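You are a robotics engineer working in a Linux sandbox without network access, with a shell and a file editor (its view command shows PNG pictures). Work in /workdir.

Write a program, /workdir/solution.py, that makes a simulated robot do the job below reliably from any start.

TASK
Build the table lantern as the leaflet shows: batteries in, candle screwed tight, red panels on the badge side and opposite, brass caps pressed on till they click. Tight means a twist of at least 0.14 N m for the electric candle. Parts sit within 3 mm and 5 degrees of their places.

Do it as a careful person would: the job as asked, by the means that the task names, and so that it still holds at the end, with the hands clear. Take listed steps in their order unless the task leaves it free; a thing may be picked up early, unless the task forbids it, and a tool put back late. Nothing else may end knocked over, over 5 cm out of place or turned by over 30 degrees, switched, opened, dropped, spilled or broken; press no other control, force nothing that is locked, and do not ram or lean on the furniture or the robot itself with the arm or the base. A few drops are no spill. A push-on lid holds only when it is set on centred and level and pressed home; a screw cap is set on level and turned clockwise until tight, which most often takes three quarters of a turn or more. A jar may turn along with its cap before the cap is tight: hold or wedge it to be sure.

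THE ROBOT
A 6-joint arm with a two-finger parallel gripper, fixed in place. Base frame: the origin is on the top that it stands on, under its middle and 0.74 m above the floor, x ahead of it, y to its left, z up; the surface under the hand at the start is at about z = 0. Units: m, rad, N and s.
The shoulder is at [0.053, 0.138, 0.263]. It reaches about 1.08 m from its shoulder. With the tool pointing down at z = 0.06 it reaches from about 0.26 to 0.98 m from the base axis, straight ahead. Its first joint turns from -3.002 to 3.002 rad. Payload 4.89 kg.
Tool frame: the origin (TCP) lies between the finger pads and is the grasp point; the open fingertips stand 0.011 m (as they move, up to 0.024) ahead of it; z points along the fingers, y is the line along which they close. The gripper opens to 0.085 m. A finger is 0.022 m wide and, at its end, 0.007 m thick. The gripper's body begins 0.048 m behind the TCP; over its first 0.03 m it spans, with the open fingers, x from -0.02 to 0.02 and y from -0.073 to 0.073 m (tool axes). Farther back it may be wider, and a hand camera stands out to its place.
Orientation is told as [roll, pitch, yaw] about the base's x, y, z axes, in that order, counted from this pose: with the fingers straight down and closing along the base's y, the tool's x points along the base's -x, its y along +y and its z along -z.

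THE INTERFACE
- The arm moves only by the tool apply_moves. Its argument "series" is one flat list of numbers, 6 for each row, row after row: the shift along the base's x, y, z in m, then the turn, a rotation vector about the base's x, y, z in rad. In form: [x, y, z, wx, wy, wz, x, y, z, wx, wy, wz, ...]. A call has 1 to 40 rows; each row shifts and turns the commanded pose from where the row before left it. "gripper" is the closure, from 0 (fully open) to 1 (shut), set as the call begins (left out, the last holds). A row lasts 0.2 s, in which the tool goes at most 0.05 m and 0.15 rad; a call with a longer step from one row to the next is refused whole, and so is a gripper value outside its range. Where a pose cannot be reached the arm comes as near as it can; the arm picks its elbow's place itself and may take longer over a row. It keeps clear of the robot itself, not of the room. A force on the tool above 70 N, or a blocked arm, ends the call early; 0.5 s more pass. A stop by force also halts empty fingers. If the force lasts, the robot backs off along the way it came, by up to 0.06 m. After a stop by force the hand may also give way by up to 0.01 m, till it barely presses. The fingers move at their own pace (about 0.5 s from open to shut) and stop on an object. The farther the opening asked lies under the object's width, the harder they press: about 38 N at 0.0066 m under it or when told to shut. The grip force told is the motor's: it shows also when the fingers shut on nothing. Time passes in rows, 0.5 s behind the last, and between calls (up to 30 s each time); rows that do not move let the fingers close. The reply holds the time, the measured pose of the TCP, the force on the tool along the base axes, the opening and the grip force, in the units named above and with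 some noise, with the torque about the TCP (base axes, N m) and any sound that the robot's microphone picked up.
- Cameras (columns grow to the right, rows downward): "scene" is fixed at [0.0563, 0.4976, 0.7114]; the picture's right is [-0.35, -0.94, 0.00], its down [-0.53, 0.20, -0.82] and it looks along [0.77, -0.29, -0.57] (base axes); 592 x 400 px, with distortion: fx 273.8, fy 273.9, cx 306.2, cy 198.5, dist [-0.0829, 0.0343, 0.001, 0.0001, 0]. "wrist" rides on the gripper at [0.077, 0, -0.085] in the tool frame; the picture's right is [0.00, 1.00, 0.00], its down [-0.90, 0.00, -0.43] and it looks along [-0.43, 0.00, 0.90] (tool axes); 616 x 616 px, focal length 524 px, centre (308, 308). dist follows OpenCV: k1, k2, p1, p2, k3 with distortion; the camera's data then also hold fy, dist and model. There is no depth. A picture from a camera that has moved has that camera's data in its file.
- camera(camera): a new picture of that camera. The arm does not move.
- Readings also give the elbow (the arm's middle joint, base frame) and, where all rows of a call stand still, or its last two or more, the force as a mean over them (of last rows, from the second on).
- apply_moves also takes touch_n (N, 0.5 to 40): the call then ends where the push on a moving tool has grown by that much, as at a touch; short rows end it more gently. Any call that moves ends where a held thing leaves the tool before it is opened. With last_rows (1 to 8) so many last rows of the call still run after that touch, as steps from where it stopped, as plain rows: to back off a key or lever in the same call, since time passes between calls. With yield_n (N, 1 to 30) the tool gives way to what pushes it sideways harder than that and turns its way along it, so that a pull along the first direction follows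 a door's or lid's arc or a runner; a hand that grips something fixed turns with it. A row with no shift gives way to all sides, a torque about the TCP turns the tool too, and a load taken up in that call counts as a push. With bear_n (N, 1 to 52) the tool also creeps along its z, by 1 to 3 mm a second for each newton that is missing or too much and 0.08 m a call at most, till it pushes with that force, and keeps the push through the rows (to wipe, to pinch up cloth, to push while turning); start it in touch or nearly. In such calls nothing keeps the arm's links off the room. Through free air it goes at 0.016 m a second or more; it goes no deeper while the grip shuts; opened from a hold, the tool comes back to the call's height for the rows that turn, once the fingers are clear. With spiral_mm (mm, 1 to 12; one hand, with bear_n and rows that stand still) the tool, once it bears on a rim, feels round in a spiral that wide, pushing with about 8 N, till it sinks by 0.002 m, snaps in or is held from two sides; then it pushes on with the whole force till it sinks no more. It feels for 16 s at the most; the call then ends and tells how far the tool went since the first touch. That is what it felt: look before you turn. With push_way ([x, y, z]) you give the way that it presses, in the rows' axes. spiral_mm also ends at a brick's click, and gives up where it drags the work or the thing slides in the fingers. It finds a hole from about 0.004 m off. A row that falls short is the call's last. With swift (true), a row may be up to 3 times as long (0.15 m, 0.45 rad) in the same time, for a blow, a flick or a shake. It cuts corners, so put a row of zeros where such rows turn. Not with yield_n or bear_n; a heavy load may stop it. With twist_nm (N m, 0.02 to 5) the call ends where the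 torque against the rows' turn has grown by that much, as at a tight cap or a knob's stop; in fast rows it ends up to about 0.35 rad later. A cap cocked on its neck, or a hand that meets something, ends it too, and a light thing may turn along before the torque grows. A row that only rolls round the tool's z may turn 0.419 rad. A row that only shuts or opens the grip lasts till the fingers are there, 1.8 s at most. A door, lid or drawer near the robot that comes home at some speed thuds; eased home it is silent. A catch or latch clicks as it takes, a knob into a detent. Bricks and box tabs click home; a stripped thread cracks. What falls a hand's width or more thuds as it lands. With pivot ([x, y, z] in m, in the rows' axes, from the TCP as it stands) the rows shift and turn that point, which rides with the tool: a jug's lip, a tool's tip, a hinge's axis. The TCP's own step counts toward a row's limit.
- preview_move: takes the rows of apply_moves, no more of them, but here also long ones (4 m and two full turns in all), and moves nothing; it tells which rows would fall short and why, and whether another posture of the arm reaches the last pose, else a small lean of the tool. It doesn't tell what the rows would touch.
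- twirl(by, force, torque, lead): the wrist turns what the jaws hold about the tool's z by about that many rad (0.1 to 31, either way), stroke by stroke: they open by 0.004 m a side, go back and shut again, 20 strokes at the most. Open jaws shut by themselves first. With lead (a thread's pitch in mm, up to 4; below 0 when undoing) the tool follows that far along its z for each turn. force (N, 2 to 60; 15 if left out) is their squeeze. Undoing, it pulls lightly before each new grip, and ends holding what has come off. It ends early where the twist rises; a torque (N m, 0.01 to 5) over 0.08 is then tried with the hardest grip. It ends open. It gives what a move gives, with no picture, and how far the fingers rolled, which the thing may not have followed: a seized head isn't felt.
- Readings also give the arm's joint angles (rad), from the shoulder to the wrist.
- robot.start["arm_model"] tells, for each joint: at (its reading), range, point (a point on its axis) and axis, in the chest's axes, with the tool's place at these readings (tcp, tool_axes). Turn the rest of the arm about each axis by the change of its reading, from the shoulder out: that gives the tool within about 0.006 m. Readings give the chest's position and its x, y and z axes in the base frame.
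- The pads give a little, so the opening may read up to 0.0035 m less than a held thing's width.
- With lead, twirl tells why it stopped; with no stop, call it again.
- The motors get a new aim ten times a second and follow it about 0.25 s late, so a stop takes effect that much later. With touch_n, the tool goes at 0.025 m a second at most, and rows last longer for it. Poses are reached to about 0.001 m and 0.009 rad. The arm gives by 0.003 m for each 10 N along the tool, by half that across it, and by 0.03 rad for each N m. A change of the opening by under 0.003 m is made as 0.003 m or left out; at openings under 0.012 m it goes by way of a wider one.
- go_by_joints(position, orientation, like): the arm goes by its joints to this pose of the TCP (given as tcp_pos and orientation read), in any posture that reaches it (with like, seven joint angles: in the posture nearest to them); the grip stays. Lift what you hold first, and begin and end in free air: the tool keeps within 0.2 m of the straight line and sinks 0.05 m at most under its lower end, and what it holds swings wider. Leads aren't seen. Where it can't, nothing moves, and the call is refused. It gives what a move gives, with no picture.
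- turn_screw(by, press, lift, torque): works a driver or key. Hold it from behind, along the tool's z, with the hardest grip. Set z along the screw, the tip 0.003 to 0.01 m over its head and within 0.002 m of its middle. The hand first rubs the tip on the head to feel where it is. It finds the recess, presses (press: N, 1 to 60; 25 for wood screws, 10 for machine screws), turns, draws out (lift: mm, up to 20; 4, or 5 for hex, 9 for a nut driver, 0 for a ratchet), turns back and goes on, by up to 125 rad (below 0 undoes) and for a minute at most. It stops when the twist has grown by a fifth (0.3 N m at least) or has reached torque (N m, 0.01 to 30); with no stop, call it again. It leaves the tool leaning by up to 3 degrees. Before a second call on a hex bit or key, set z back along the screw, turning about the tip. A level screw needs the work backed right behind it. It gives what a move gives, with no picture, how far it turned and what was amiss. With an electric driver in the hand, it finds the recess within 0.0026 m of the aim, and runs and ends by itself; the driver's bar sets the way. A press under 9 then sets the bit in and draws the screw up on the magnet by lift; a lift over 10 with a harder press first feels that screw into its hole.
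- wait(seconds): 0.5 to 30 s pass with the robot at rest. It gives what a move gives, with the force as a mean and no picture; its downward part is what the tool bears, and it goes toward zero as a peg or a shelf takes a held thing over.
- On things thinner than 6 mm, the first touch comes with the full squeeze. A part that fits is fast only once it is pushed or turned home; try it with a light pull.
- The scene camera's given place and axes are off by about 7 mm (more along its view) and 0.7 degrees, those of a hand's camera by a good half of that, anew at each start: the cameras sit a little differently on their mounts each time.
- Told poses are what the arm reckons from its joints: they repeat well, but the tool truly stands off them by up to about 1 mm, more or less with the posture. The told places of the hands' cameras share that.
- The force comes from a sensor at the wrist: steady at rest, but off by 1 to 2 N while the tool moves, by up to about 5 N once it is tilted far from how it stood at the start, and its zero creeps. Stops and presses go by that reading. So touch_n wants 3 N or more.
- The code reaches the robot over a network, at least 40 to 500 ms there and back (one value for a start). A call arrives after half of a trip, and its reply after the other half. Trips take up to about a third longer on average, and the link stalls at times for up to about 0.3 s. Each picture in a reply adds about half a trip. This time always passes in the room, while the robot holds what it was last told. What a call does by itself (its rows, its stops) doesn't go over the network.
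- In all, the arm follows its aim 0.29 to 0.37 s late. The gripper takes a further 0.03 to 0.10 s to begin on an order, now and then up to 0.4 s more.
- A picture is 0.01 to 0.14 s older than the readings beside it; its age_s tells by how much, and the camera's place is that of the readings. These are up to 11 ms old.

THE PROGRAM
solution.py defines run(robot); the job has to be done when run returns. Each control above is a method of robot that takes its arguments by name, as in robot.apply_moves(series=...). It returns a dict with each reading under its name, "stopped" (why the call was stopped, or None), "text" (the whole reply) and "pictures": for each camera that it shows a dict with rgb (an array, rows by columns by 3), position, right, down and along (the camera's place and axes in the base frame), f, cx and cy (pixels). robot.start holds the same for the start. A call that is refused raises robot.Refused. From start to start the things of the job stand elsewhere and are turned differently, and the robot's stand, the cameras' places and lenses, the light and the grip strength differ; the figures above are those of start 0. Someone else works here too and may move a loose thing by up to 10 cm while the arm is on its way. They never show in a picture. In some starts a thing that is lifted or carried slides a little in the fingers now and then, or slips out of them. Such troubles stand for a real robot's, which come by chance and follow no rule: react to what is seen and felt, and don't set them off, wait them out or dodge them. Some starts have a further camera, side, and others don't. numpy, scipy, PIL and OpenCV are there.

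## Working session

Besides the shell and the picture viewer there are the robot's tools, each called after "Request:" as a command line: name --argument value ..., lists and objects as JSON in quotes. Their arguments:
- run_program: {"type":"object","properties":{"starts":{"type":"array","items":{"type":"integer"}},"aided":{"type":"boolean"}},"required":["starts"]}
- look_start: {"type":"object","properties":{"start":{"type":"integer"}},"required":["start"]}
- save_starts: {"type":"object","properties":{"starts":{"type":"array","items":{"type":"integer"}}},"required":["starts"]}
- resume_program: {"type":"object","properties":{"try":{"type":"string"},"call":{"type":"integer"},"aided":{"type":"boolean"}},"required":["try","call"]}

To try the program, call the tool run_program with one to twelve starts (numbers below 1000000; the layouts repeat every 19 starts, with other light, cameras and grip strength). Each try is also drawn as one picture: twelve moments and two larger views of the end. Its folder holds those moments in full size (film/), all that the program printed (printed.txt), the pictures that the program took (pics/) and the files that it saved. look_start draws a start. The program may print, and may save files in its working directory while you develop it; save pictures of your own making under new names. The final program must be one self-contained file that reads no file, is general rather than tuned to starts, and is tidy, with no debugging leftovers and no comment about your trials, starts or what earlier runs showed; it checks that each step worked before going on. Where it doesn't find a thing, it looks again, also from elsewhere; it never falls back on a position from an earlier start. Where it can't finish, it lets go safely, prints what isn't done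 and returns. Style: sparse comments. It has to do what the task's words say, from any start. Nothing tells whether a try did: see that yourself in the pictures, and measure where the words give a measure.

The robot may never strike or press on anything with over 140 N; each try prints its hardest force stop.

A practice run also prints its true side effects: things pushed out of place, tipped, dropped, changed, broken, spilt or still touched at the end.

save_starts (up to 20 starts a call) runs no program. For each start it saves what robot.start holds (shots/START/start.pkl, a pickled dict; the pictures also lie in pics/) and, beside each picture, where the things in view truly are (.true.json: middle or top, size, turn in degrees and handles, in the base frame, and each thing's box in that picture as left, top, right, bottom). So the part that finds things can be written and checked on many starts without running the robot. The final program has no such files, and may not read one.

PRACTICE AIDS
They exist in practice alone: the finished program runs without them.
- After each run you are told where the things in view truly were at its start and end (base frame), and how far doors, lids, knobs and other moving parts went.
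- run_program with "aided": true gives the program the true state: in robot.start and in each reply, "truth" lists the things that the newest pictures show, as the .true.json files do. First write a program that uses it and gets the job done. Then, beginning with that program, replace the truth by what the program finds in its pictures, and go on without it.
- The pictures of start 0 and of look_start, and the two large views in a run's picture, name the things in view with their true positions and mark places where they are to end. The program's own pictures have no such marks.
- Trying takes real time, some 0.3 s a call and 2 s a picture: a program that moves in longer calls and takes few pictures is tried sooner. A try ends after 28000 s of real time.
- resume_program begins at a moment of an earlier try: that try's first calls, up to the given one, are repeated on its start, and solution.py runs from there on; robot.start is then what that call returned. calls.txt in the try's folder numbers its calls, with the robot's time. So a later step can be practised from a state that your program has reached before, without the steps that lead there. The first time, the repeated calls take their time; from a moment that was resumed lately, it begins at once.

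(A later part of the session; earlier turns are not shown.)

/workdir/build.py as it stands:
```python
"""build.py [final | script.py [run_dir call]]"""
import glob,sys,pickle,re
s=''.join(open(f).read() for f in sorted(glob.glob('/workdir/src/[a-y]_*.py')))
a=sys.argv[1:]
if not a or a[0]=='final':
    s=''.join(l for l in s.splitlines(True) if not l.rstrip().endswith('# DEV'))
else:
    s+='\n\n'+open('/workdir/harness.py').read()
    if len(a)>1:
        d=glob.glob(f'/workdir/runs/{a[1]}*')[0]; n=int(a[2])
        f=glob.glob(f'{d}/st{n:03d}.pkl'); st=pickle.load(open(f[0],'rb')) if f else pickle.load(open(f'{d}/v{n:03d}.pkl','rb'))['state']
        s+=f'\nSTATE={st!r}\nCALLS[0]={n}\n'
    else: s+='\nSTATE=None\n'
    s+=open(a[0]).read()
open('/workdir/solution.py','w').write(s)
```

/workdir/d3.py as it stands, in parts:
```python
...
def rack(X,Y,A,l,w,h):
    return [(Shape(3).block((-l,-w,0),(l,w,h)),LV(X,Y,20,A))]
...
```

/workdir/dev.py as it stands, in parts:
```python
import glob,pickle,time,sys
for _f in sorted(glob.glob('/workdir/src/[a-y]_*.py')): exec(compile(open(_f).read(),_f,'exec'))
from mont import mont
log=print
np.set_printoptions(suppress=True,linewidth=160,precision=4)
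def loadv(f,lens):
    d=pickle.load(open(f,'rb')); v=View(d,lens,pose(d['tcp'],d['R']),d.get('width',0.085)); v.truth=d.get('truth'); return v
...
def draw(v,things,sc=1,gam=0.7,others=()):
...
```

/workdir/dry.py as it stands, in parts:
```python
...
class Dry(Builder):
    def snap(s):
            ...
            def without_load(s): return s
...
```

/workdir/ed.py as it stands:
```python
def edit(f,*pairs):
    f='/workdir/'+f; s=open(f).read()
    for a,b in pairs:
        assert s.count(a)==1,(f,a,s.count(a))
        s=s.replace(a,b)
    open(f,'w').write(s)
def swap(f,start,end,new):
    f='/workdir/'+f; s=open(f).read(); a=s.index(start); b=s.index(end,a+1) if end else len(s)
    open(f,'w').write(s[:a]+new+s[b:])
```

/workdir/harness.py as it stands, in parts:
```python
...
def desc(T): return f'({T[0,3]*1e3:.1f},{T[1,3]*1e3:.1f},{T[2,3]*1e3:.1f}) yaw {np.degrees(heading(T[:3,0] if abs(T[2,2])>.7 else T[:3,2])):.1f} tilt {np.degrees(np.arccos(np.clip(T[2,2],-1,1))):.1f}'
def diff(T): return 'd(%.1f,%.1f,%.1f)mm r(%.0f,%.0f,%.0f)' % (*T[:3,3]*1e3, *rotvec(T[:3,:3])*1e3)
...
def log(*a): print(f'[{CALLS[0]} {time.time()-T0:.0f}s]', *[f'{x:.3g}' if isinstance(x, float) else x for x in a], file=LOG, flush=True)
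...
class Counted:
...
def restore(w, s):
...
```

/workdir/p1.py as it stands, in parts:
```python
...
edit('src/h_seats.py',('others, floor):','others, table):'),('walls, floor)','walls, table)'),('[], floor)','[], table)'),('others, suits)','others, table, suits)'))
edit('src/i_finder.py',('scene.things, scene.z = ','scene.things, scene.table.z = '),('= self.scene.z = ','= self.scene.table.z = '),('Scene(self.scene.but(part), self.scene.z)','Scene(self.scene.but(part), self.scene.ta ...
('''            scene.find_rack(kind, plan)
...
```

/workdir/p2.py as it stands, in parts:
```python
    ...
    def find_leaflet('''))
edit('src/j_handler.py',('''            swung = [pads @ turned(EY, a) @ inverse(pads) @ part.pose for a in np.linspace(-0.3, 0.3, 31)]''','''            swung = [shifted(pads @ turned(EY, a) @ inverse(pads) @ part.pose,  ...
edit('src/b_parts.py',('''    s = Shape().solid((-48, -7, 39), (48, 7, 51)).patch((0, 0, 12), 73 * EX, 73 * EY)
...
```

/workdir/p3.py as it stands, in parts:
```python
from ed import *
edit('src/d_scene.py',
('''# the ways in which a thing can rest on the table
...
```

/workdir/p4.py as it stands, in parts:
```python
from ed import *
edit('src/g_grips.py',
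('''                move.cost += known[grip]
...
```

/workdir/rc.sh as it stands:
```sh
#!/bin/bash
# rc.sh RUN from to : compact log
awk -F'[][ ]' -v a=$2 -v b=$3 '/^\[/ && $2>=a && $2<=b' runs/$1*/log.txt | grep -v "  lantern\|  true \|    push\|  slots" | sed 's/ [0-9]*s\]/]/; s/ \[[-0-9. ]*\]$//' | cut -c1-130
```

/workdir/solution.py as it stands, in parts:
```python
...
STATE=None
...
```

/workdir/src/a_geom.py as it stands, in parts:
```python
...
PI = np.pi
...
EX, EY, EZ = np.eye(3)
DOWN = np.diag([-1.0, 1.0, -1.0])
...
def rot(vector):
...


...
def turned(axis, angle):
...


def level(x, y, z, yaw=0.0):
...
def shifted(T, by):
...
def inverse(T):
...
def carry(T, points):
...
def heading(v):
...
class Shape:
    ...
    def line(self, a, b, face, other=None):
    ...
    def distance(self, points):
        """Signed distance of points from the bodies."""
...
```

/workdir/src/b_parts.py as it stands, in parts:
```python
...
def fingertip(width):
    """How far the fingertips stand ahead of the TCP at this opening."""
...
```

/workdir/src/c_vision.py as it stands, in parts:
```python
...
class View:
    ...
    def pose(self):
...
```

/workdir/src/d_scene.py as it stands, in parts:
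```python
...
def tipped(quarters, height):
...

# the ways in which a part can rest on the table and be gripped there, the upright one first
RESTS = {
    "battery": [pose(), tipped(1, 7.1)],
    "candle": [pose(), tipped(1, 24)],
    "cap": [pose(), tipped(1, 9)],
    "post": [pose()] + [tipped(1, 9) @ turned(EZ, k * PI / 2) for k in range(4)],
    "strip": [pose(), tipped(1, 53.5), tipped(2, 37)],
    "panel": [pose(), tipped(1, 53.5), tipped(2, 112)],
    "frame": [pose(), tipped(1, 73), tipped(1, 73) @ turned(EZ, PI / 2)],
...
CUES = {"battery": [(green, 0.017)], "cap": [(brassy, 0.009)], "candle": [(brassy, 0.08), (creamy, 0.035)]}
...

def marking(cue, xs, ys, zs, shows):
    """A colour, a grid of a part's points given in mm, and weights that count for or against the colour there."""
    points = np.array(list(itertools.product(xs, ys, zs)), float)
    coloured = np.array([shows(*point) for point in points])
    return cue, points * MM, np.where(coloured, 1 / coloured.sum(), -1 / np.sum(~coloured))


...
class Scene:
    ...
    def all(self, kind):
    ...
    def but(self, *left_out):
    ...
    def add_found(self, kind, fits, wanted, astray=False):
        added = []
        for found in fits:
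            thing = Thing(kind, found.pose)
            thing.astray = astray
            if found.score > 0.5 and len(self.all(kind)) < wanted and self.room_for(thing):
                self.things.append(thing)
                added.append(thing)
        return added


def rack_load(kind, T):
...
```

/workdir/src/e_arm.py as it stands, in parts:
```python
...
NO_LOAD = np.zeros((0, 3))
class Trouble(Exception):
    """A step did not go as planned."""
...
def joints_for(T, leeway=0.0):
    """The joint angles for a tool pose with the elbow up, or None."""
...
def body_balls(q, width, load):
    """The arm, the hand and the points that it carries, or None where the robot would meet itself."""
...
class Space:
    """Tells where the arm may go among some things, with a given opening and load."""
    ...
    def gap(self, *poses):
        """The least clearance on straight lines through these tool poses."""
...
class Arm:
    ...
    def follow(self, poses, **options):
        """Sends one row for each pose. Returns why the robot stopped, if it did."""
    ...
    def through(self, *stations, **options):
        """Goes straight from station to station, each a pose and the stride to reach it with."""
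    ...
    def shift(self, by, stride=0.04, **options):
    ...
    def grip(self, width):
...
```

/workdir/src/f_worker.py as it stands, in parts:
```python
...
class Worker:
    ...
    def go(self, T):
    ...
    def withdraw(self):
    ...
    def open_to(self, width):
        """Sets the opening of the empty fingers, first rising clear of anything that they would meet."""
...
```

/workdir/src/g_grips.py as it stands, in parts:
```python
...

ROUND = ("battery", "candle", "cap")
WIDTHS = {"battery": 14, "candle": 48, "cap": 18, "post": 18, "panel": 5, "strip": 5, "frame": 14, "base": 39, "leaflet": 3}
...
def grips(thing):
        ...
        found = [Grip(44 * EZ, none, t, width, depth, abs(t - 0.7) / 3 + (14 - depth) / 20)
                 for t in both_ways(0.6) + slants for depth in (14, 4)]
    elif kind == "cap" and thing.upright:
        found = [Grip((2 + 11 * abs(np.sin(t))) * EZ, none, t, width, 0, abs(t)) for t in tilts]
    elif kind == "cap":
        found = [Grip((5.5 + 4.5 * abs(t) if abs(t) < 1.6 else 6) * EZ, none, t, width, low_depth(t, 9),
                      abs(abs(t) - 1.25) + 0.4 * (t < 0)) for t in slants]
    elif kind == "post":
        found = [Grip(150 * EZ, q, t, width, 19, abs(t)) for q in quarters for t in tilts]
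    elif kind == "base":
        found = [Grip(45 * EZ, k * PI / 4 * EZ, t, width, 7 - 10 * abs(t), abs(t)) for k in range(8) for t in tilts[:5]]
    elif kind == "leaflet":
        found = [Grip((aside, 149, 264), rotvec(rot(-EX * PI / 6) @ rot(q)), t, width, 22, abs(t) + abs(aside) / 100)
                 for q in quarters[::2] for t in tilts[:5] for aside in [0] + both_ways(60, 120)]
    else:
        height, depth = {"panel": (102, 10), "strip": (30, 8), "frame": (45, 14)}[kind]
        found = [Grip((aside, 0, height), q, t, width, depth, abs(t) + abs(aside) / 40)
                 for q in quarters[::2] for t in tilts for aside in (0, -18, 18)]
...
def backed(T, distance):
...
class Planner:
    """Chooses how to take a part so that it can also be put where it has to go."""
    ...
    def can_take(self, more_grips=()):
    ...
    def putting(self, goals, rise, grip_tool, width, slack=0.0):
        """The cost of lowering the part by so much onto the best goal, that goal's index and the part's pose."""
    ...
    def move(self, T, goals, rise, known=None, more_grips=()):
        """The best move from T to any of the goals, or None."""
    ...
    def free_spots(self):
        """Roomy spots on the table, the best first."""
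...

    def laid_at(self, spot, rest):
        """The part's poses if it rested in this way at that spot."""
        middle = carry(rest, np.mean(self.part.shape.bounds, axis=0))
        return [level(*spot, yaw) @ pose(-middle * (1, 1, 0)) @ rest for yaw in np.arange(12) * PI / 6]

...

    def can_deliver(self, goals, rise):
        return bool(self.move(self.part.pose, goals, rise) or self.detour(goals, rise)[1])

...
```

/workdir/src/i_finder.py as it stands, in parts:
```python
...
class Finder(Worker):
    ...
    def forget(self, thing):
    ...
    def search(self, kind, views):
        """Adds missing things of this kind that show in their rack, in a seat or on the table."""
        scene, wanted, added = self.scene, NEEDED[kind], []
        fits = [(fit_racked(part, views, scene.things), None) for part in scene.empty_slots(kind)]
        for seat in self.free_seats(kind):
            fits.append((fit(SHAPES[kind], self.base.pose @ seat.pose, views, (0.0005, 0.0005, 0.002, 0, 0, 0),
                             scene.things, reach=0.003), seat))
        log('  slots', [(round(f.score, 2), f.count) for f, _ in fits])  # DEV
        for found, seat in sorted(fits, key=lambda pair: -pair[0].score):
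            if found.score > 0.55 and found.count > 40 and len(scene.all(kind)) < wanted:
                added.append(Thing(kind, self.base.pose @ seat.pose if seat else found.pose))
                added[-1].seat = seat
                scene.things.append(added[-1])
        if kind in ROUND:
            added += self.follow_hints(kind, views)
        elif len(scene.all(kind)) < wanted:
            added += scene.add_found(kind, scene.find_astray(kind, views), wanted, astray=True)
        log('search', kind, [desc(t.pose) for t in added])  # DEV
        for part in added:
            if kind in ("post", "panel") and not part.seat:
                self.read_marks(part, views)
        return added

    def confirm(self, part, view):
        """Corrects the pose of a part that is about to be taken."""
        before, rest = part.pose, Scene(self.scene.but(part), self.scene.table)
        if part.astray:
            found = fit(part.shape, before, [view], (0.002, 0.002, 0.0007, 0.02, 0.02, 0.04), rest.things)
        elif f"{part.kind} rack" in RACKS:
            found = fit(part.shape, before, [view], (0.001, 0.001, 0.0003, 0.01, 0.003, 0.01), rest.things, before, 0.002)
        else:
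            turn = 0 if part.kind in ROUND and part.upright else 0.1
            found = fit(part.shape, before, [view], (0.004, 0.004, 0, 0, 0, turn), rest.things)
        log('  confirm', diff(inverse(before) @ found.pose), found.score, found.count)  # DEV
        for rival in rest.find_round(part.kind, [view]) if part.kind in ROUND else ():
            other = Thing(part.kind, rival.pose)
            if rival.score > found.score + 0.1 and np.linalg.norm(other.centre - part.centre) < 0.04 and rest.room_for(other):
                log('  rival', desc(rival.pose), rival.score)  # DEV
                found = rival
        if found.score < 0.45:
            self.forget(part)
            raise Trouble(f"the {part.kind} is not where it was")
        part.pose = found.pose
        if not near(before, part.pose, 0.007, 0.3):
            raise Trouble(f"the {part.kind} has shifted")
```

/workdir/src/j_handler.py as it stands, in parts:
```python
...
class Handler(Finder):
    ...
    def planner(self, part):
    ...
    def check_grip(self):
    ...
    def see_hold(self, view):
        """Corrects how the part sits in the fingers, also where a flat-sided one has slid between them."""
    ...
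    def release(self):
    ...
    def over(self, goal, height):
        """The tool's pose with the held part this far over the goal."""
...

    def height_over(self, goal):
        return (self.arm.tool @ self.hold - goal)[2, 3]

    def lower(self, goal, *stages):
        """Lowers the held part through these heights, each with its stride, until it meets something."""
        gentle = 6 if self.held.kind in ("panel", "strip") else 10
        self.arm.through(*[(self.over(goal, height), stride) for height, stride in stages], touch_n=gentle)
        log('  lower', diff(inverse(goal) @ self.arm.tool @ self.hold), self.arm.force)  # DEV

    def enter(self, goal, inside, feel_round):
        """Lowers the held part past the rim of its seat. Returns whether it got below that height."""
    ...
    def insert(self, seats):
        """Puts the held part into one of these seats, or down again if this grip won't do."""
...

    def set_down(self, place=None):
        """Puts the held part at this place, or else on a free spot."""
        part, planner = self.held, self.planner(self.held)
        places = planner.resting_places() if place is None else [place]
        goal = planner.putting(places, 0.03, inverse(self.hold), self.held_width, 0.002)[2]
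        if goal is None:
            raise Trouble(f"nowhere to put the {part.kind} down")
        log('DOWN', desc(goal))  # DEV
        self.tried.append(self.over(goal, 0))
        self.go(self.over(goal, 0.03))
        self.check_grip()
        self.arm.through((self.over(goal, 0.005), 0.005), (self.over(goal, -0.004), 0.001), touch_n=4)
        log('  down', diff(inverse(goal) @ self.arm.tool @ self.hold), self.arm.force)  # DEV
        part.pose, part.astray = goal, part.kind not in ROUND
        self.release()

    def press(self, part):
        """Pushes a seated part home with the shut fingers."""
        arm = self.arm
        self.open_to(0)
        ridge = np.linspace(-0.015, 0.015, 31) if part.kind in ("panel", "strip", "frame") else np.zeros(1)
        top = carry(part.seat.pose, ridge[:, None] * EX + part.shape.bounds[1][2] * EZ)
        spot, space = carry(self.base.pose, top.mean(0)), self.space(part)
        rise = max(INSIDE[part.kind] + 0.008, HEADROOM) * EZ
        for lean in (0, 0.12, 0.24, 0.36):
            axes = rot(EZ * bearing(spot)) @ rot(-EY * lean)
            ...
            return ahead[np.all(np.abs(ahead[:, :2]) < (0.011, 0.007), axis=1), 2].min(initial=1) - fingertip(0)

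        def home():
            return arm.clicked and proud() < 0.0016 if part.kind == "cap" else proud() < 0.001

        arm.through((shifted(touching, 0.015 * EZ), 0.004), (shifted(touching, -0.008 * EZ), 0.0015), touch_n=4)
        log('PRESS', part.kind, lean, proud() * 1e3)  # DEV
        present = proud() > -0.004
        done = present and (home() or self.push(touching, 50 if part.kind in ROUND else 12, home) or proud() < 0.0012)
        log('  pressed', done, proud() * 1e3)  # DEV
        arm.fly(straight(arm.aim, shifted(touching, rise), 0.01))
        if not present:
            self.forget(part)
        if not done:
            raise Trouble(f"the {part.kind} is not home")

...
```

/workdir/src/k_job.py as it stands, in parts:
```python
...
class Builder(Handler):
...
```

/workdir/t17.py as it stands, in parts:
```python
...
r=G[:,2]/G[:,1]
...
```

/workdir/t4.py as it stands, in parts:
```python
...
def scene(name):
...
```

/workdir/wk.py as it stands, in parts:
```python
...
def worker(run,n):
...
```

```bash
cd /workdir && cat > blk.py <<'EOF'
"""blk.py run n : what blocks the astray parts"""
from wk import *
def blockers(w,x):
    pl=w.planner(x); res=[]; noik=0
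    for g in pl.grips+pl.rough:
        T=x.pose@g.tool
        if T[2,2]>min((x.pose@g.settled)[2,2]+1e-6,-.2): continue
        q=joints_for(T); b=None if q is None else body_balls(q,g.width+.009,NO_LOAD)
        if b is None: noik+=1; continue
        gs=[(t.kind if t is not x else 'self',t.shape.distance(carry(inverse(t.pose),b[:,:3]))-b[:,3]) for t in w.scene.things]+[('floor',b[:,2]-b[:,3]-w.scene.z)]
        n,gg=min(gs,key=lambda a:a[1].min()); i=gg.argmin(); loc=(carry(inverse(T),b[i,:3])*1e3).round().astype(int)
        res.append((gg.min(),f'{gg.min()*1e3:.1f} {n} w{g.width*1e3:.0f} s{g.skew} {loc.tolist()}'))
    print(x.kind,desc(x.pose),'low',round((carry(x.pose,x.shape.cloud)[:,2].min()-w.scene.z)*1e3,1),'n',sum(bool(pl.taking_here(g)) for g in pl.grips+pl.rough),'noik',noik,'|',' | '.join(r[1] for r in sorted(res)[::-1][:6:2]))
if __name__=='__main__':
    w=worker(sys.argv[1],int(sys.argv[2]))
    for x in w.scene.things:
        if x.astray and not x.seat: blockers(w,x)
EOF
python3 blk.py 034_start120 279; python3 blk.py 034_start121 324; ./rc.sh 034_start120 259 279; ./rc.sh 034_start121 305 324; python3 sv.py 034_start123 277 280 459 -o
```

```text
strip (848.4,-345.9,21.4) yaw -32.8 tilt 87.8 low -1.4 n 0 noik 285 | -9.1 floor w37 s0.0 [11, -30, 22] | -9.6 floor w37 s0.0 [11, -30, 22] | -13.2 base w37 s0.0 [0, 34, -29]
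[259]   slid (482.4,-325.4,19.7) yaw 106.5 tilt 0.0
[265]   seen d(1.8,0.2,0.0)mm r(0,0,13) 0.793 216
[265] TAKE strip (795.2,-603.5,23.6) yaw -179.9 tilt 1.9 0.268
[268]   confirm d(0.7,0.0,0.0)mm r(-0,0,-1) 0.975 90
[270]   gripped 0.0049 d(-0.1,-0.6,-0.6)mm r(-3,-5,3) [-0.6  0.8  1.1] 36.4
[271] PUT 11
[275]   hold d(0.4,-0.3,-0.0)mm r(-0,3,-0) 0.689 59
[276]   lower d(0.4,0.3,23.7)mm r(0,-0,-3)
[277]   lower d(0.4,-0.2,-0.0)mm r(0,2,-3)
[279] SETBACK no strip can be reached
[279] SETBACK no strip can be reached
[279] SETBACK no strip can be reached
[279] SETBACK no strip can be reached
[279] SETBACK no strip can be reached
[279] GIVE UP strip
[279] Traceback (most recent call last):
[279] END 769 229
[305]   slid (463.0,-397.5,19.4) yaw 112.3 tilt 0.0
[311]   seen d(-1.4,-0.1,0.0)mm r(0,0,1) 0.714 254
[311] TAKE strip (794.0,-663.0,23.2) yaw 179.7 tilt 1.8 0.882
[314]   confirm d(-0.2,0.7,0.1)mm r(-2,-0,3) 0.78 90
[316]   gripped 0.0048 d(-0.3,0.0,0.4)mm r(0,-1,4) [0.9 1.4 0.6] 29.4
[317] PUT 14
[320]   hold d(0.5,0.1,0.4)mm r(-0,25,0) 0.833 65
[321]   lower d(0.2,-0.2,24.2)mm r(-0,1,3)
[322]   lower d(-0.4,-0.2,0.4)mm r(-1,12,3)
[324] SETBACK no strip can be reached
[324] SETBACK no strip can be reached
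[324] SETBACK no strip can be reached
[324] SETBACK no strip can be reached
[324] SETBACK no strip can be reached
[324] GIVE UP strip
[324] SLIDE leaflet (463.7,-398.7,19.4) yaw 112.3 tilt 0.0 (462.2,-367.4,19.4) yaw 92.0 tilt 0.0
```

View /workdir/v/a.png

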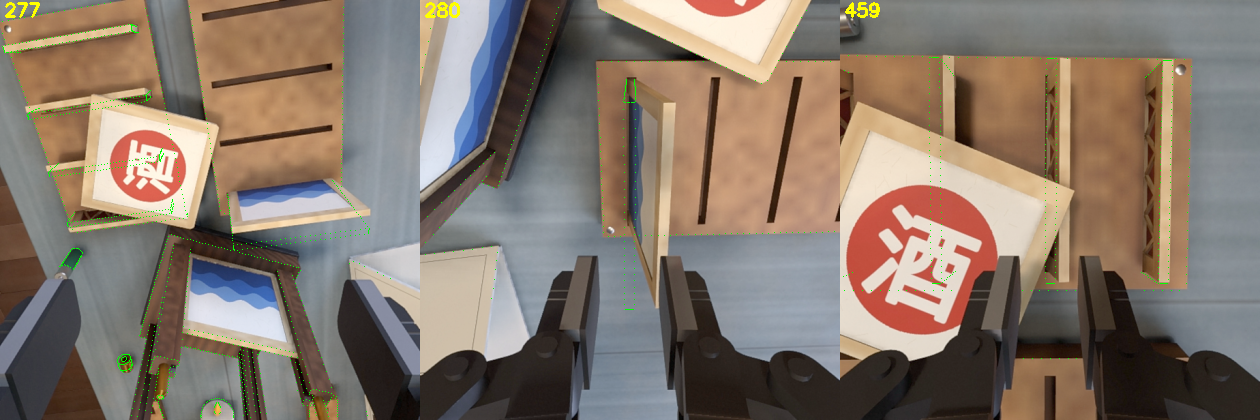

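```bash
cd /workdir && sed -n 186,216p src/a_geom.py && cat > /tmp/e.py <<'EOF'
import sys; sys.path.insert(0,'/workdir')
from ed import *
edit('src/d_scene.py',
('''# the ways in which a part can rest on the table and be gripped there, the upright one first''','''# the ways in which a part can be put down and gripped again, the upright one first'''),
('''    "panel": [pose(), tipped(1, 53.5), tipped(2, 112)],''','''    "panel": [pose(), tipped(2, 112)],'''),
('''            if found.score > 0.5 and len''','''            if found.score > least_score(kind) and len'''),
('''def marking(''','''def least_score(kind):
    """The share of a thing's edges that have to show. Fewer will do where its colour gives it away."""
    return 0.41 if kind in CUES else 0.48


def marking('''))
edit('src/i_finder.py',
('''        if found.score < 0.45:''','''        if found.score < least_score(part.kind) - 0.02:'''),
('''            if kind in ("post", "panel") and not part.seat:''','''            if not part.seat and (kind == "panel" or (kind == "post" and part.upright)):'''))
edit('src/g_grips.py',
('''ROUND = ("battery", "candle", "cap")''','''ROUND, PLATES = ("battery", "candle", "cap"), ("panel", "strip")'''),
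('''for q in quarters for t in tilts]
    elif kind == "base":''','''for q in quarters for t in tilts if thing.upright]
    elif kind == "base":'''))
swap('src/g_grips.py','    def laid_at(','    def can_deliver(','''    def free_slots(self):
        """The slots for panels and strips that nothing stands in or lies across."""
        racks = [t for t in self.others if t.kind in ("panel rack", "strip rack")]
        points = np.concatenate([carry(t.pose, t.shape.cloud) for t in self.others if t not in racks])
        return [slot.pose for rack in racks for slot in rack_load(rack.kind, rack.pose)
                if slot.shape.distance(carry(inverse(slot.pose), points)).min() > 0.005]

    def stands(self, rest, slotted):
        """For each free slot or spot, the part's poses if it rested there in this way."""
        centred = shifted(rest, -carry(rest, np.mean(self.part.shape.bounds, axis=0)) * (1, 1, 0))
        if slotted:
            return [[slot @ turned(EZ, half) @ centred for half in (0, PI)] for slot in self.free_slots()]
        return [[level(*spot, yaw) @ centred for yaw in np.arange(12) * PI / 6] for spot in self.free_spots()]

    def resting_places(self):
        kind = self.part.kind
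        return [T for rest in RESTS[kind] for poses in self.stands(rest, kind in PLATES) for T in poses]

    def detour(self, goals, rise, coming=()):
        """A place from which the part can go to a goal once the coming things stand, and the move to that place.

        A fallen flat-sided part may have to be turned upright in several stages.
        """
        part = self.part
        if not (part.kind in ROUND or part.astray) or not self.can_take(self.rough):
            return None, None
        rests = RESTS[part.kind]
        if part.kind in ROUND:
            rests = [min(rests, key=lambda T: abs(T[2, 2] - part.pose[2, 2]))]
        for stage, (_, alike) in enumerate(itertools.groupby(rests, lambda T: round(T[2, 2]))):
            resting, alike, known, places = copy.copy(part), list(alike), {}, []
            resting.pose = alike[0]
            later = Planner(resting, [*self.others, *coming], self.table)
            for poses in [poses for rest in alike for poses in later.stands(rest, part.kind in PLATES)]:
                onward = [later.move(T, goals, rise, known, later.rough if stage else ()) for T in poses]
                for second in sorted(filter(None, onward), key=lambda move: move.cost):
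                    first = self.move(part.pose, [second.start], 0.03, more_grips=self.rough)
                    if first:
                        return second.start, first
                    places.append(second.start)
            goals, rise = (goals if stage else []) + places[:24], 0.03
        return None, None

''')
swap('src/j_handler.py','    def set_down(','    def press(','''    def set_down(self, place=None):
        """Puts the held part at this place, or else in a free slot or on a free spot."""
        arm, part, planner = self.arm, self.held, self.planner(self.held)
        places = planner.resting_places() if place is None else [place]
        goal = planner.putting(places, 0.03, inverse(self.hold), self.held_width, 0.002)[2]
        if goal is None:
            raise Trouble(f"nowhere to put the {part.kind} down")
        log('DOWN', desc(goal))  # DEV
        self.tried.append(self.over(goal, 0))
        self.go(self.over(goal, 0.03))
        self.check_grip()
        self.see_hold(self.snap().without_load())
        if part.kind in PLATES and not self.enter(goal, 0.007, True):
            arm.line(self.over(goal, 0.03), 0.005)
            raise Trouble(f"the {part.kind} does not go into the rack")
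        goal = shifted(goal, (arm.tool @ self.hold - goal)[:3, 3] * (1, 1, 0))
        arm.through((self.over(goal, min(0.005, self.height_over(goal))), 0.005), (self.over(goal, -0.008), 0.001), touch_n=4)
        log('  down', diff(inverse(goal) @ arm.tool @ self.hold), arm.force)  # DEV
        part.pose = goal
        self.release()
        if part.kind not in ROUND:
            self.withdraw()
            self.forget(part)

''')
edit('src/j_handler.py',
('''6 if self.held.kind in ("panel", "strip") else 10''','''6 if self.held.kind in PLATES else 10'''),
('''50 if part.kind in ROUND else 12, home''','''50 if part.kind in ROUND else 20, home'''),
('''    def height_over(self, goal):
        return (self.arm.tool @ self.hold - goal)[2, 3]''','''    def height_over(self, goal):
        return (self.arm.tool @ self.hold - goal)[2, 3]'''))
EOF
python3 /tmp/e.py; timeout 580 python3 t46.py panel strip 2>&1 | cut -c1-170
```

```text
            hidden |= (enter < leave) & (enter < 1) & (leave > 0)
        return hidden

    def distance(self, points):
        """Signed distance of points from the bodies."""
        gaps = [np.maximum(low - points, points - high) for low, high in self.boxes]
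        for z0, z1, radius in self.drums:
            gaps.append(np.c_[np.hypot(points[:, 0], points[:, 1]) - radius,
                              np.maximum(z0 - points[:, 2], points[:, 2] - z1)])
        each = [np.linalg.norm(np.maximum(g, 0), axis=1) + np.minimum(g.max(1), 0) for g in gaps]
        return np.min(each, axis=0) - self.berth

    def bounds(self):
        ends = [e for box in self.boxes for e in box]
        ends += [e for z0, z1, r in self.drums for e in ((-r, -r, z0), (r, r, z1))]
        return np.min(ends, axis=0), np.max(ends, axis=0)

    def radius(self):
        return np.linalg.norm(self.bounds[1] - self.bounds[0]) / 2

    def cloud(self):
        """Points spread over the bodies."""
        points = []
        for low, high in self.boxes:
            points += itertools.product(*[np.linspace(a, b, 2 + int((b - a) / 0.018)) for a, b in zip(low, high)])
        for z0, z1, r in self.drums:
            points += [(r * np.cos(a), r * np.sin(a), z) for a in np.arange(8) * PI / 4 for z in np.linspace(z0, z1, 3)]
        return np.array(points)
0 1 t73 strip [ 821 -534   36] 1 NONE(0) 1s
1 2 032 panel [715 -49  34] 12 NONE(2) 1s
1 3 101 panel [ 715 -480   57] 33 n2 c3.3 w17 sk0.7 -> up1 SEAT 1s
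0 4 101 panel [ 753 -818   25] 1 NONE(0) 0s
1 4 101 panel [ 630 -553   80] 84 SEAT 0s
0 6 101 strip [ 731 -531   42] 26 n2 c3.6 w37 sk0.0 -> up0 SEAT 4s
1 8 103 panel [ 679 -296   89] 30 n20 c2.8 w13 sk-0.5 -> up1 SEAT 1s
0 9 103 panel [ 637 -726   33] 10 NONE(0) 0s
0 10 103 panel [ 768 -368   45] 20 NONE(0) 1s
1 10 103 panel [ 684 -301   78] 1 NONE(2) 2s
1 13 106 panel [ 631 -501   80] 84 SEAT 0s
0 14 106 panel [ 726 -439   37] 11 NONE(10) 1s
1 16 106 strip [ 761 -298   50] 29 NONE(4) 10s
1 17 106 strip [ 767 -232   36] 36 n8 c4.6 w35 sk0.0 -> up0 SEAT 8s
1 19 108 panel [ 645 -372   85] 32 n15 c2.5 w5 sk0.0 -> up1 SEAT 1s
1 20 108 panel [ 696 -431   60] 39 NONE(8) 2s
0 21 108 panel [ 684 -564   60] 17 NONE(0) 0s
1 21 108 panel [ 706 -431   59] 39 NONE(8) 2s
0 22 108 strip [ 760 -614   39] 14 NONE(1) 7s
0 23 108 strip [ 703 -494   36] 3 NONE(0) 1s
0 29 111 panel [ 905 -436   24] 1 NONE(0) 0s
1 30 111 panel [ 703 -381  115] 89 SEAT 0s
0 32 111 strip [ 755 -454   43] 25 n5 c3.6 w12 sk-0.7 -> up1 SEAT 1s
0 33 111 strip [ 771 -470   36] 20 n22 c2.7 w37 sk0.0 -> up0 n77 c1.9 w5 sk0.0 -> up1 SEAT 4s
```

```bash
cd /workdir && cat > e4.py <<'EOF'
def run(robot):
    w = Builder(Counted(robot)); arm = w.arm; r = arm.robot; rng = np.random.default_rng(1)
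    def tr():
        r.camera(camera='scene'); t = r.truth; t = t['things'] if isinstance(t, dict) else t
        return [(x['centre'][1], x.get('tilt')) for x in t if 'panel' in x['name'] and 'centre' in x and x['centre'][1] > -.1][0]
    T = arm.aim
    for k in range(10):
        arm.grip(0.0072); a = tr(), arm.width
        arm.through((arm.aim, .1), (arm.aim, .1), (backed(arm.aim, 0.02), 0.004), (backed(arm.aim, 0.05), 0.02)); r.wait(seconds=3)
        b = tr(); print(a, b)
        if b[1] > 20: break
        arm.grip(0.02); arm.line(T, 0.01); arm.grip(0); arm.shift(0.01 * EZ, 0.005)
        P = T @ turned(EZ, rng.normal(0, .01)) @ turned(EY, rng.normal(0, .02))
        arm.through((shifted(P, 0.005 * EZ), 0.005), (shifted(P, -0.008 * EZ), 0.001), touch_n=4)
EOF
python3 build.py e4.py
```

```text
(no output)
```

Request:
resume_program --try "034_start122" --call 255 --aided true

```text
start 122: the program ran to its end; ended at 696 s after 5 calls; force stops 0; side effects: none; picture: runs/037_start122/film.png
truly, at the start (base frame, m): lantern base middle [0.683, -0.299, 0.048], turned 142.0 degrees; lantern battery middle [0.844, -0.232, 0.045], turned -56.0 degrees; lantern battery middle [0.881, -0.187, 0.045], turned 140.0 degrees; grooved post middle [0.59, -0.148, 0.122], turned 90.0 degrees; grooved post middle [0.59, -0.092, 0.122], turned 180.0 degrees; grooved post middle [0.59, -0.038, 0.122], turned 90.0 degrees; grooved post middle [0.59, 0.017, 0.122], turned 0.0 degrees; red paper panel middle [0.63, -0.665, 0.08], turned 180.0 degrees; lattice strip middle [0.795, -0.663, 0.043], turned 180.0 degrees; blue paper panel middle [0.63, -0.61, 0.08], turned -180.0 degrees; lattice strip middle [0.795, -0.608, 0.043], turned 180.0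 degrees; red paper panel middle [0.63, -0.555, 0.08], turned 180.0 degrees; lattice strip middle [0.795, -0.553, 0.043], turned 180.0 degrees; blue paper panel middle [0.63, -0.495, 0.08], turned -180.0 degrees; lattice strip middle [0.795, -0.498, 0.043], turned 180.0 degrees; lantern top frame middle [0.744, 0.11, 0.045], turned -12.0 degrees
truly, at the end (base frame, m): lantern base middle [0.683, -0.299, 0.048], turned 142.0 degrees; grooved post middle [0.764, -0.289, 0.131], turned 142.0 degrees; grooved post middle [0.673, -0.217, 0.131], turned -128.0 degrees; grooved post middle [0.693, -0.381, 0.131], turned 52.0 degrees; grooved post middle [0.601, -0.309, 0.131], turned -39.0 degrees; red paper panel middle [0.718, -0.253, 0.111], turned -38.0 degrees; lattice strip middle [0.795, -0.66, 0.042], turned -180.0 degrees; blue paper panel middle [0.732, -0.72, 0.035], turned 166.0 degrees; lattice strip middle [0.795, -0.608, 0.043], turned 180.0 degrees; red paper panel middle [0.647, -0.345, 0.111], turned -38.0 degrees; lattice strip middle [0.795, -0.553, 0.043], turned 180.0 degrees; blue paper panel middle [0.471, -0.012, 0.023], turned 1.0 degrees; lattice strip middle [0.795, -0.498, 0.043], turned 180.0 degrees; lantern top frame middle [0.744, 0.11, 0.045], turned -12.0 degrees; electric candle middle [0.76, -0.121, 0.044], turned 39.0 degrees; corner cap middle [0.608, 0.172, 0.029], turned 155.0 degrees
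((0.049, 1), 0.008) (-0.012, 90)
```

```bash
cd /workdir && cat > e4.py <<'EOF'
def run(robot):
    w = Builder(Counted(robot)); restore(w, STATE); arm = w.arm; r = arm.robot
    def tr():
        r.camera(camera='scene'); t = r.truth; t = t['things'] if isinstance(t, dict) else t
        return [(x['centre'], x.get('tilt')) for x in t if 'panel' in x['name'] and 'centre' in x and x['centre'][1] > -.1][:1], arm.force
    rack = w.scene.all('post rack')[0]; L = 0.107; W = 0.04
    out = rack.pose[:3, 1] * -np.sign(rack.pose[0, 1]); foot = rack.pose[:3, 3] + 0.02 * out; foot[1] = -0.012
    F = level(*foot, heading(out) - PI / 2)
    def hand(theta, lean, length, half):
        tip = (0, 0.0025 * np.sin(theta) + length * np.cos(theta), length * np.sin(theta) + 0.0022 * np.cos(theta))
        return F @ pose(tip, rot(-EX * lean)) @ pose((0, W / 2 + 0.007, fingertip(W)), rot(EZ * half) @ DOWN)
    sp = Space(w.scene.but(*w.scene.all('panel')), w.scene.z, W)
    ways = [[hand(0, 0, L + .07, h)] + [hand(t, 0.6 * (t / 1.48) ** 2, L - 0.0025, h) for t in np.linspace(0, 1.48, 30)] for h in (0, PI)]
    print([sp.gap(*x) for x in ways]); h = int(np.argmax([sp.gap(*x) for x in ways])); way = ways[h]
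    w.open_to(W); w.go(shifted(way[0], 0.04 * EZ)); print(arm.line(way[0], .005, touch_n=4))
    print(arm.line(hand(0, 0, L - .01, h * PI), .002, touch_n=5), diff(inverse(way[1]) @ arm.tool), diff(inverse(way[1]) @ arm.aim), tr())
    for k in range(1, 31, 6):
        print(arm.follow(way[k:k + 6], touch_n=25), tr())
    arm.shift(0.008 * EZ, .004); print(tr())
    T = F @ pose((0, 0.0025, 0.001), rot(-EX * 0.35)) @ pose((0, 0, L - 0.016 + fingertip(0.005)), rot(EZ * h * PI) @ DOWN)
    print(arm.line(T, .004, touch_n=6), tr()); arm.grip(0); print(arm.width, tr()); arm.shift(0.03 * EZ); print(tr())
EOF
python3 build.py e4.py 034_start122 265
```

```text
(no output)
```

Request:
resume_program --try "034_start122" --call 265 --aided true

```text
start 122: the program ran to its end; ended at 740 s after 23 calls; force stops 0; side effects: none; picture: runs/038_start122/film.png
truly, at the start (base frame, m): lantern base middle [0.683, -0.299, 0.048], turned 142.0 degrees; lantern battery middle [0.844, -0.232, 0.045], turned -56.0 degrees; lantern battery middle [0.881, -0.187, 0.045], turned 140.0 degrees; grooved post middle [0.59, -0.148, 0.122], turned 90.0 degrees; grooved post middle [0.59, -0.092, 0.122], turned 180.0 degrees; grooved post middle [0.59, -0.038, 0.122], turned 90.0 degrees; grooved post middle [0.59, 0.017, 0.122], turned 0.0 degrees; red paper panel middle [0.63, -0.665, 0.08], turned 180.0 degrees; lattice strip middle [0.795, -0.663, 0.043], turned 180.0 degrees; blue paper panel middle [0.63, -0.61, 0.08], turned -180.0 degrees; lattice strip middle [0.795, -0.608, 0.043], turned 180.0 degrees; red paper panel middle [0.63, -0.555, 0.08], turned 180.0 degrees; lattice strip middle [0.795, -0.553, 0.043], turned 180.0 degrees; blue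 paper panel middle [0.63, -0.495, 0.08], turned -180.0 degrees; lattice strip middle [0.795, -0.498, 0.043], turned 180.0 degrees; lantern top frame middle [0.744, 0.11, 0.045], turned -12.0 degrees
truly, at the end (base frame, m): lantern base middle [0.683, -0.299, 0.048], turned 142.0 degrees; grooved post middle [0.764, -0.289, 0.131], turned 142.0 degrees; grooved post middle [0.673, -0.217, 0.131], turned -128.0 degrees; grooved post middle [0.693, -0.381, 0.131], turned 52.0 degrees; grooved post middle [0.601, -0.309, 0.131], turned -39.0 degrees; red paper panel middle [0.718, -0.253, 0.111], turned -38.0 degrees; lattice strip middle [0.795, -0.66, 0.042], turned -180.0 degrees; blue paper panel middle [0.732, -0.72, 0.035], turned 166.0 degrees; lattice strip middle [0.795, -0.608, 0.043], turned 180.0 degrees; red paper panel middle [0.647, -0.345, 0.111], turned -38.0 degrees; lattice strip middle [0.795, -0.553, 0.043], turned 180.0 degrees; blue paper panel middle [0.517, -0.012, 0.023], turned 0.0 degrees; lattice strip middle [0.795, -0.498, 0.043], turned 180.0 degrees; lantern top frame middle [0.744, 0.11, 0.045], turned -12.0 degrees; electric candle middle [0.76, -0.121, 0.044], turned 39.0 degrees; corner cap middle [0.772, -0.031, 0.029], turned -27.0 degrees
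[np.float64(0.007199999999999872), np.float64(0.007199999999999872)]
None
None d(0.1,-7.3,-0.4)mm r(-0,-3,-1) d(0.0,-7.5,0.0)mm r(0,0,0) ([([0.517, -0.012, 0.024], 90)], array([-3. , -0.2, -0.9]))
None ([([0.517, -0.012, 0.023], 90)], array([-0.1, -0.8, -0.8]))
None ([([0.517, -0.012, 0.023], 90)], array([-1.3, -0.2, -1.1]))
None ([([0.517, -0.012, 0.023], 90)], array([-0.7, -0.3, -1.4]))
None ([([0.517, -0.012, 0.023], 90)], array([-0.9, -0.1, -1.3]))
None ([([0.517, -0.012, 0.023], 90)], array([-0.6, -0.1, -1.4]))
([([0.517, -0.012, 0.023], 90)], array([-0.3, -0.3, -2.2]))
None ([([0.517, -0.012, 0.023], 90)], array([-0.7, -0.5, -1.4]))
0.0 ([([0.517, -0.012, 0.023], 90)], array([-0.5, -0.3, -1.7]))
([([0.517, -0.012, 0.023], 90)], array([-0.8, -0.1, -1.6]))
```

```bash
cd /workdir && sed -i 's/L - 0.0025, h/L - 0.008, h/; s/arm.shift(0.008 \* EZ, .004)/arm.shift(0.013 * EZ, .004)/' e4.py && python3 build.py e4.py 034_start122 265
```

```text
(no output)
```

Request:
resume_program --try "034_start122" --call 265 --aided true

```text
start 122: the program ran to its end; ended at 740 s after 23 calls; force stops 0; side effects: none; picture: runs/039_start122/film.png
truly, at the start (base frame, m): lantern base middle [0.683, -0.299, 0.048], turned 142.0 degrees; lantern battery middle [0.844, -0.232, 0.045], turned -56.0 degrees; lantern battery middle [0.881, -0.187, 0.045], turned 140.0 degrees; grooved post middle [0.59, -0.148, 0.122], turned 90.0 degrees; grooved post middle [0.59, -0.092, 0.122], turned 180.0 degrees; grooved post middle [0.59, -0.038, 0.122], turned 90.0 degrees; grooved post middle [0.59, 0.017, 0.122], turned 0.0 degrees; red paper panel middle [0.63, -0.665, 0.08], turned 180.0 degrees; lattice strip middle [0.795, -0.663, 0.043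], turned 180.0 degrees; blue paper panel middle [0.63, -0.61, 0.08], turned -180.0 degrees; lattice strip middle [0.795, -0.608, 0.043], turned 180.0 degrees; red paper panel middle [0.63, -0.555, 0.08], turned 180.0 degrees; lattice strip middle [0.795, -0.553, 0.043], turned 180.0 degrees; blue paper panel middle [0.63, -0.495, 0.08], turned -180.0 degrees; lattice strip middle [0.795, -0.498, 0.043], turned 180.0 degrees; lantern top frame middle [0.744, 0.11, 0.045], turned -12.0 degrees
truly, at the end (base frame, m): lantern base middle [0.683, -0.299, 0.048], turned 142.0 degrees; grooved post middle [0.764, -0.289, 0.131], turned 142.0 degrees; grooved post middle [0.673, -0.217, 0.131], turned -128.0 degrees; grooved post middle [0.693, -0.381, 0.131], turned 52.0 degrees; grooved post middle [0.601, -0.309, 0.131], turned -39.0 degrees; red paper panel middle [0.718, -0.253, 0.111], turned -38.0 degrees; lattice strip middle [0.795, -0.66, 0.042], turned -180.0 degrees; blue paper panel middle [0.732, -0.72, 0.035], turned 166.0 degrees; lattice strip middle [0.795, -0.608, 0.043], turned 180.0 degrees; red paper panel middle [0.647, -0.345, 0.111], turned -38.0 degrees; lattice strip middle [0.795, -0.553, 0.043], turned 180.0 degrees; blue paper panel middle [0.516, -0.011, 0.023], turned 0.0 degrees; lattice strip middle [0.795, -0.498, 0.043], turned 180.0 degrees; lantern top frame middle [0.744, 0.11, 0.045], turned -12.0 degrees; electric candle middle [0.76, -0.121, 0.044], turned 39.0 degrees; corner cap middle [0.772, -0.031, 0.029], turned -27.0 degrees
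[np.float64(0.007199999999999928), np.float64(0.007199999999999928)]
None
None d(0.0,-1.9,-0.2)mm r(-0,-4,-1) d(0.0,-2.0,0.0)mm r(0,0,-0) ([([0.517, -0.012, 0.024], 90)], array([-3. , -0.2, -0.9]))
None ([([0.517, -0.012, 0.035], 90)], array([-2.6, -1.8,  0.3]))
None ([([0.516, -0.011, 0.023], 90)], array([-0.8, -0.7, -1.2]))
None ([([0.516, -0.011, 0.023], 90)], array([-1.1, -0.4, -1.2]))
None ([([0.516, -0.011, 0.023], 90)], array([-0.3, -0.3, -0.9]))
None ([([0.516, -0.011, 0.023], 90)], array([-0.8, -0.6, -1.8]))
([([0.516, -0.011, 0.023], 90)], array([-0.3, -0.6, -1.7]))
None ([([0.516, -0.011, 0.023], 90)], array([-0.8, -0.5, -1.2]))
0.0 ([([0.516, -0.011, 0.023], 90)], array([-1. , -0.7, -0.8]))
([([0.516, -0.011, 0.023], 90)], array([-0.9, -0.4, -1.6]))
```

```bash
cd /workdir && cat > e4.py <<'EOF'
def run(robot):
    w = Builder(Counted(robot)); restore(w, STATE); arm = w.arm; r = arm.robot
    def tr():
        r.camera(camera='scene'); t = r.truth; t = t['things'] if isinstance(t, dict) else t
        return [(x['centre']) for x in t if 'panel' in x['name'] and 'centre' in x and x['centre'][1] > -.1][:1], arm.force
    rack = w.scene.all('post rack')[0]; L = 0.107
    out = rack.pose[:3, 1] * -np.sign(rack.pose[0, 1]); foot = rack.pose[:3, 3] + 0.02 * out; foot[1] = -0.012
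    F = level(*foot, heading(out) - PI / 2); w.open_to(0)
    for q, off in ((0, .007), (PI / 2, .011)):
        def hand(theta, length, half):
            tip = (0, 0.0025 * np.sin(theta) + length * np.cos(theta), length * np.sin(theta) + 0.0022 * np.cos(theta))
            return F @ pose(tip) @ pose((0, off, fingertip(0)), rot(EZ * (half + q)) @ DOWN)
        sp = Space(w.scene.but(*w.scene.all('panel')), w.scene.z, 0)
        ways = [[hand(0, L + .07, h)] + [hand(t, L - 0.003, h) for t in np.linspace(0, 1.57, 30)] for h in (0, PI)]
        h = int(np.argmax([sp.gap(*x) for x in ways])); way = ways[h]
        w.go(shifted(way[0], 0.04 * EZ)); arm.line(way[0], .005, touch_n=4)
        print(bool(arm.line(hand(0, L - .01, h * PI), .002, touch_n=5)), diff(inverse(way[1]) @ arm.tool), diff(inverse(way[1]) @ arm.aim), tr())
        for k in range(1, 31, 6):
            print(arm.follow(way[k:k + 6], touch_n=25), tr())
        if tr()[0][0][2] > .05:
            arm.shift(-0.04 * out, .004); print(tr()); r.wait(seconds=2); print(tr()); break
EOF
python3 build.py e4.py 034_start122 265
```

```text
(no output)
```

Request:
resume_program --try "034_start122" --call 265 --aided true

```text
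start 122: the program ran to its end; ended at 763 s after 31 calls; force stops 0; side effects: none; picture: runs/040_start122/film.png
truly, at the start (base frame, m): lantern base middle [0.683, -0.299, 0.048], turned 142.0 degrees; lantern battery middle [0.844, -0.232, 0.045], turned -56.0 degrees; lantern battery middle [0.881, -0.187, 0.045], turned 140.0 degrees; grooved post middle [0.59, -0.148, 0.122], turned 90.0 degrees; grooved post middle [0.59, -0.092, 0.122], turned 180.0 degrees; grooved post middle [0.59, -0.038, 0.122], turned 90.0 degrees; grooved post middle [0.59, 0.017, 0.122], turned 0.0 degrees; red paper panel middle [0.63, -0.665, 0.08], turned 180.0 degrees; lattice strip middle [0.795, -0.663, 0.043], turned 180.0 degrees; blue paper panel middle [0.63, -0.61, 0.08], turned -180.0 degrees; lattice strip middle [0.795, -0.608, 0.043], turned 180.0 degrees; red paper panel middle [0.63, -0.555, 0.08], turned 180.0 degrees; lattice strip middle [0.795, -0.553, 0.043], turned 180.0 degrees; blue paper panel middle [0.63, -0.495, 0.08], turned -180.0 degrees; lattice strip middle [0.795, -0.498, 0.043], turned 180.0 degrees; lantern top frame middle [0.744, 0.11, 0.045], turned -12.0 degrees
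truly, at the end (base frame, m): lantern base middle [0.683, -0.299, 0.048], turned 142.0 degrees; grooved post middle [0.764, -0.289, 0.131], turned 142.0 degrees; grooved post middle [0.673, -0.217, 0.131], turned -128.0 degrees; grooved post middle [0.693, -0.381, 0.131], turned 52.0 degrees; grooved post middle [0.601, -0.309, 0.131], turned -39.0 degrees; red paper panel middle [0.718, -0.253, 0.111], turned -38.0 degrees; lattice strip middle [0.795, -0.66, 0.042], turned -180.0 degrees; blue paper panel middle [0.732, -0.72, 0.035], turned 166.0 degrees; lattice strip middle [0.795, -0.608, 0.043], turned 180.0 degrees; red paper panel middle [0.647, -0.345, 0.111], turned -38.0 degrees; lattice strip middle [0.795, -0.553, 0.043], turned 180.0 degrees; blue paper panel middle [0.515, -0.012, 0.023], turned 0.0 degrees; lattice strip middle [0.795, -0.498, 0.043], turned 180.0 degrees; lantern top frame middle [0.744, 0.11, 0.045], turned -12.0 degrees; electric candle middle [0.76, -0.121, 0.044], turned 39.0 degrees; corner cap middle [0.608, 0.172, 0.029], turned 155.0 degrees
True d(-0.2,1.1,-0.4)mm r(-4,-1,-2) d(0.0,1.0,0.0)mm r(-0,-0,0) ([[0.517, -0.012, 0.023]], array([-2.5, -0.4, -0.4]))
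None ([[0.518, -0.012, 0.036]], array([-2.,  0.,  0.]))
None ([[0.514, -0.012, 0.023]], array([-0.2, -0.3, -0.8]))
None ([[0.514, -0.012, 0.023]], array([ 0. , -0.4, -0.8]))
None ([[0.514, -0.012, 0.023]], array([-0.4, -0.1, -0.2]))
None ([[0.514, -0.012, 0.023]], array([ 0.1, -0.2, -0.4]))
True d(-2.3,-0.3,-0.0)mm r(3,-4,-3) d(-2.2,0.0,0.0)mm r(0,0,0) ([[0.517, -0.012, 0.023]], array([-0.6, -1. , -0.8]))
None ([[0.518, -0.012, 0.036]], array([-5.5,  0.1,  1.4]))
None ([[0.515, -0.012, 0.023]], array([-0.1, -0.2, -0.8]))
None ([[0.515, -0.012, 0.023]], array([ 0. ,  0.3, -0.7]))
None ([[0.515, -0.012, 0.023]], array([-0.3,  0.2, -1.2]))
None ([[0.515, -0.012, 0.023]], array([-0.9,  0. , -0.8]))
```

```bash
cd /workdir && python3 - <<'EOF'
from ed import *
edit('e4.py',('0.0022 *','0.0014 *'),('1.57, 30','1.57, 15'),('''        for k in range(1, 31, 6):
            print(arm.follow(way[k:k + 6], touch_n=25), tr())''','''        print(arm.follow(way[1:]), tr())'''),('((0, .007), (PI / 2, .011))','((PI / 2, .011), (0, .007))'),('L - 0.003','L - 0.004'))
EOF
python3 build.py e4.py 034_start122 265
```

```text
(no output)
```

Request:
resume_program --try "034_start122" --call 265 --aided true

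```text
start 122: the program ran to its end; ended at 737 s after 12 calls; force stops 0; side effects: none; picture: runs/041_start122/film.png
truly, at the start (base frame, m): lantern base middle [0.683, -0.299, 0.048], turned 142.0 degrees; lantern battery middle [0.844, -0.232, 0.045], turned -56.0 degrees; lantern battery middle [0.881, -0.187, 0.045], turned 140.0 degrees; grooved post middle [0.59, -0.148, 0.122], turned 90.0 degrees; grooved post middle [0.59, -0.092, 0.122], turned 180.0 degrees; grooved post middle [0.59, -0.038, 0.122], turned 90.0 degrees; grooved post middle [0.59, 0.017, 0.122], turned 0.0 degrees; red paper panel middle [0.63, -0.665, 0.08], turned 180.0 degrees; lattice strip middle [0.795, -0.663, 0.043], turned 180.0 degrees; blue paper panel middle [0.63, -0.61, 0.08], turned -180.0 degrees; lattice strip middle [0.795, -0.608, 0.043], turned 180.0 degrees; red paper panel middle [0.63, -0.555, 0.08], turned 180.0 degrees; lattice strip middle [0.795, -0.553, 0.043], turned 180.0 degrees; blue paper panel middle [0.63, -0.495, 0.08], turned -180.0 degrees; lattice strip middle [0.795, -0.498, 0.043], turned 180.0 degrees; lantern top frame middle [0.744, 0.11, 0.045], turned -12.0 degrees
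truly, at the end (base frame, m): lantern base middle [0.683, -0.299, 0.048], turned 142.0 degrees; grooved post middle [0.764, -0.289, 0.131], turned 142.0 degrees; grooved post middle [0.673, -0.217, 0.131], turned -128.0 degrees; grooved post middle [0.693, -0.381, 0.131], turned 52.0 degrees; grooved post middle [0.601, -0.309, 0.131], turned -39.0 degrees; red paper panel middle [0.718, -0.253, 0.111], turned -38.0 degrees; lattice strip middle [0.795, -0.66, 0.042], turned -180.0 degrees; blue paper panel middle [0.732, -0.72, 0.035], turned 166.0 degrees; lattice strip middle [0.795, -0.608, 0.043], turned 180.0 degrees; red paper panel middle [0.647, -0.345, 0.111], turned -38.0 degrees; lattice strip middle [0.795, -0.553, 0.043], turned 180.0 degrees; blue paper panel middle [0.578, -0.012, 0.049], turned 179.0 degrees; lattice strip middle [0.795, -0.498, 0.043], turned 180.0 degrees; lantern top frame middle [0.744, 0.11, 0.045], turned -12.0 degrees; electric candle middle [0.76, -0.121, 0.044], turned 39.0 degrees; corner cap middle [0.608, 0.172, 0.029], turned 155.0 degrees
True d(-3.5,-0.4,0.5)mm r(2,2,-2) d(-3.4,0.0,0.0)mm r(-0,0,0) ([[0.517, -0.012, 0.023]], array([-0.1, -0.1,  0.3]))
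None ([[0.568, -0.012, 0.073]], array([-2.8,  0.4, 10.2]))
([[0.578, -0.012, 0.049]], array([-0.5, -0.1, -0.8]))
([[0.578, -0.012, 0.049]], array([-0.5, -0.1, -0.8]))
```

```bash
cd /workdir && python3 - <<'EOF'
from ed import *
edit('e4.py',('1.57, 15','1.67, 15'),('arm.shift(-0.04 * out, .004); print(tr()); r.wait(seconds=2); print(tr()); break','''arm.through((shifted(arm.aim, .007 * EZ), .002), (shifted(arm.aim, .04 * EZ), .01)); print(tr()); r.wait(seconds=30); print(tr()); r.wait(seconds=30); print(tr()); break'''))
EOF
python3 build.py e4.py 034_start122 265
```

```text
(no output)
```

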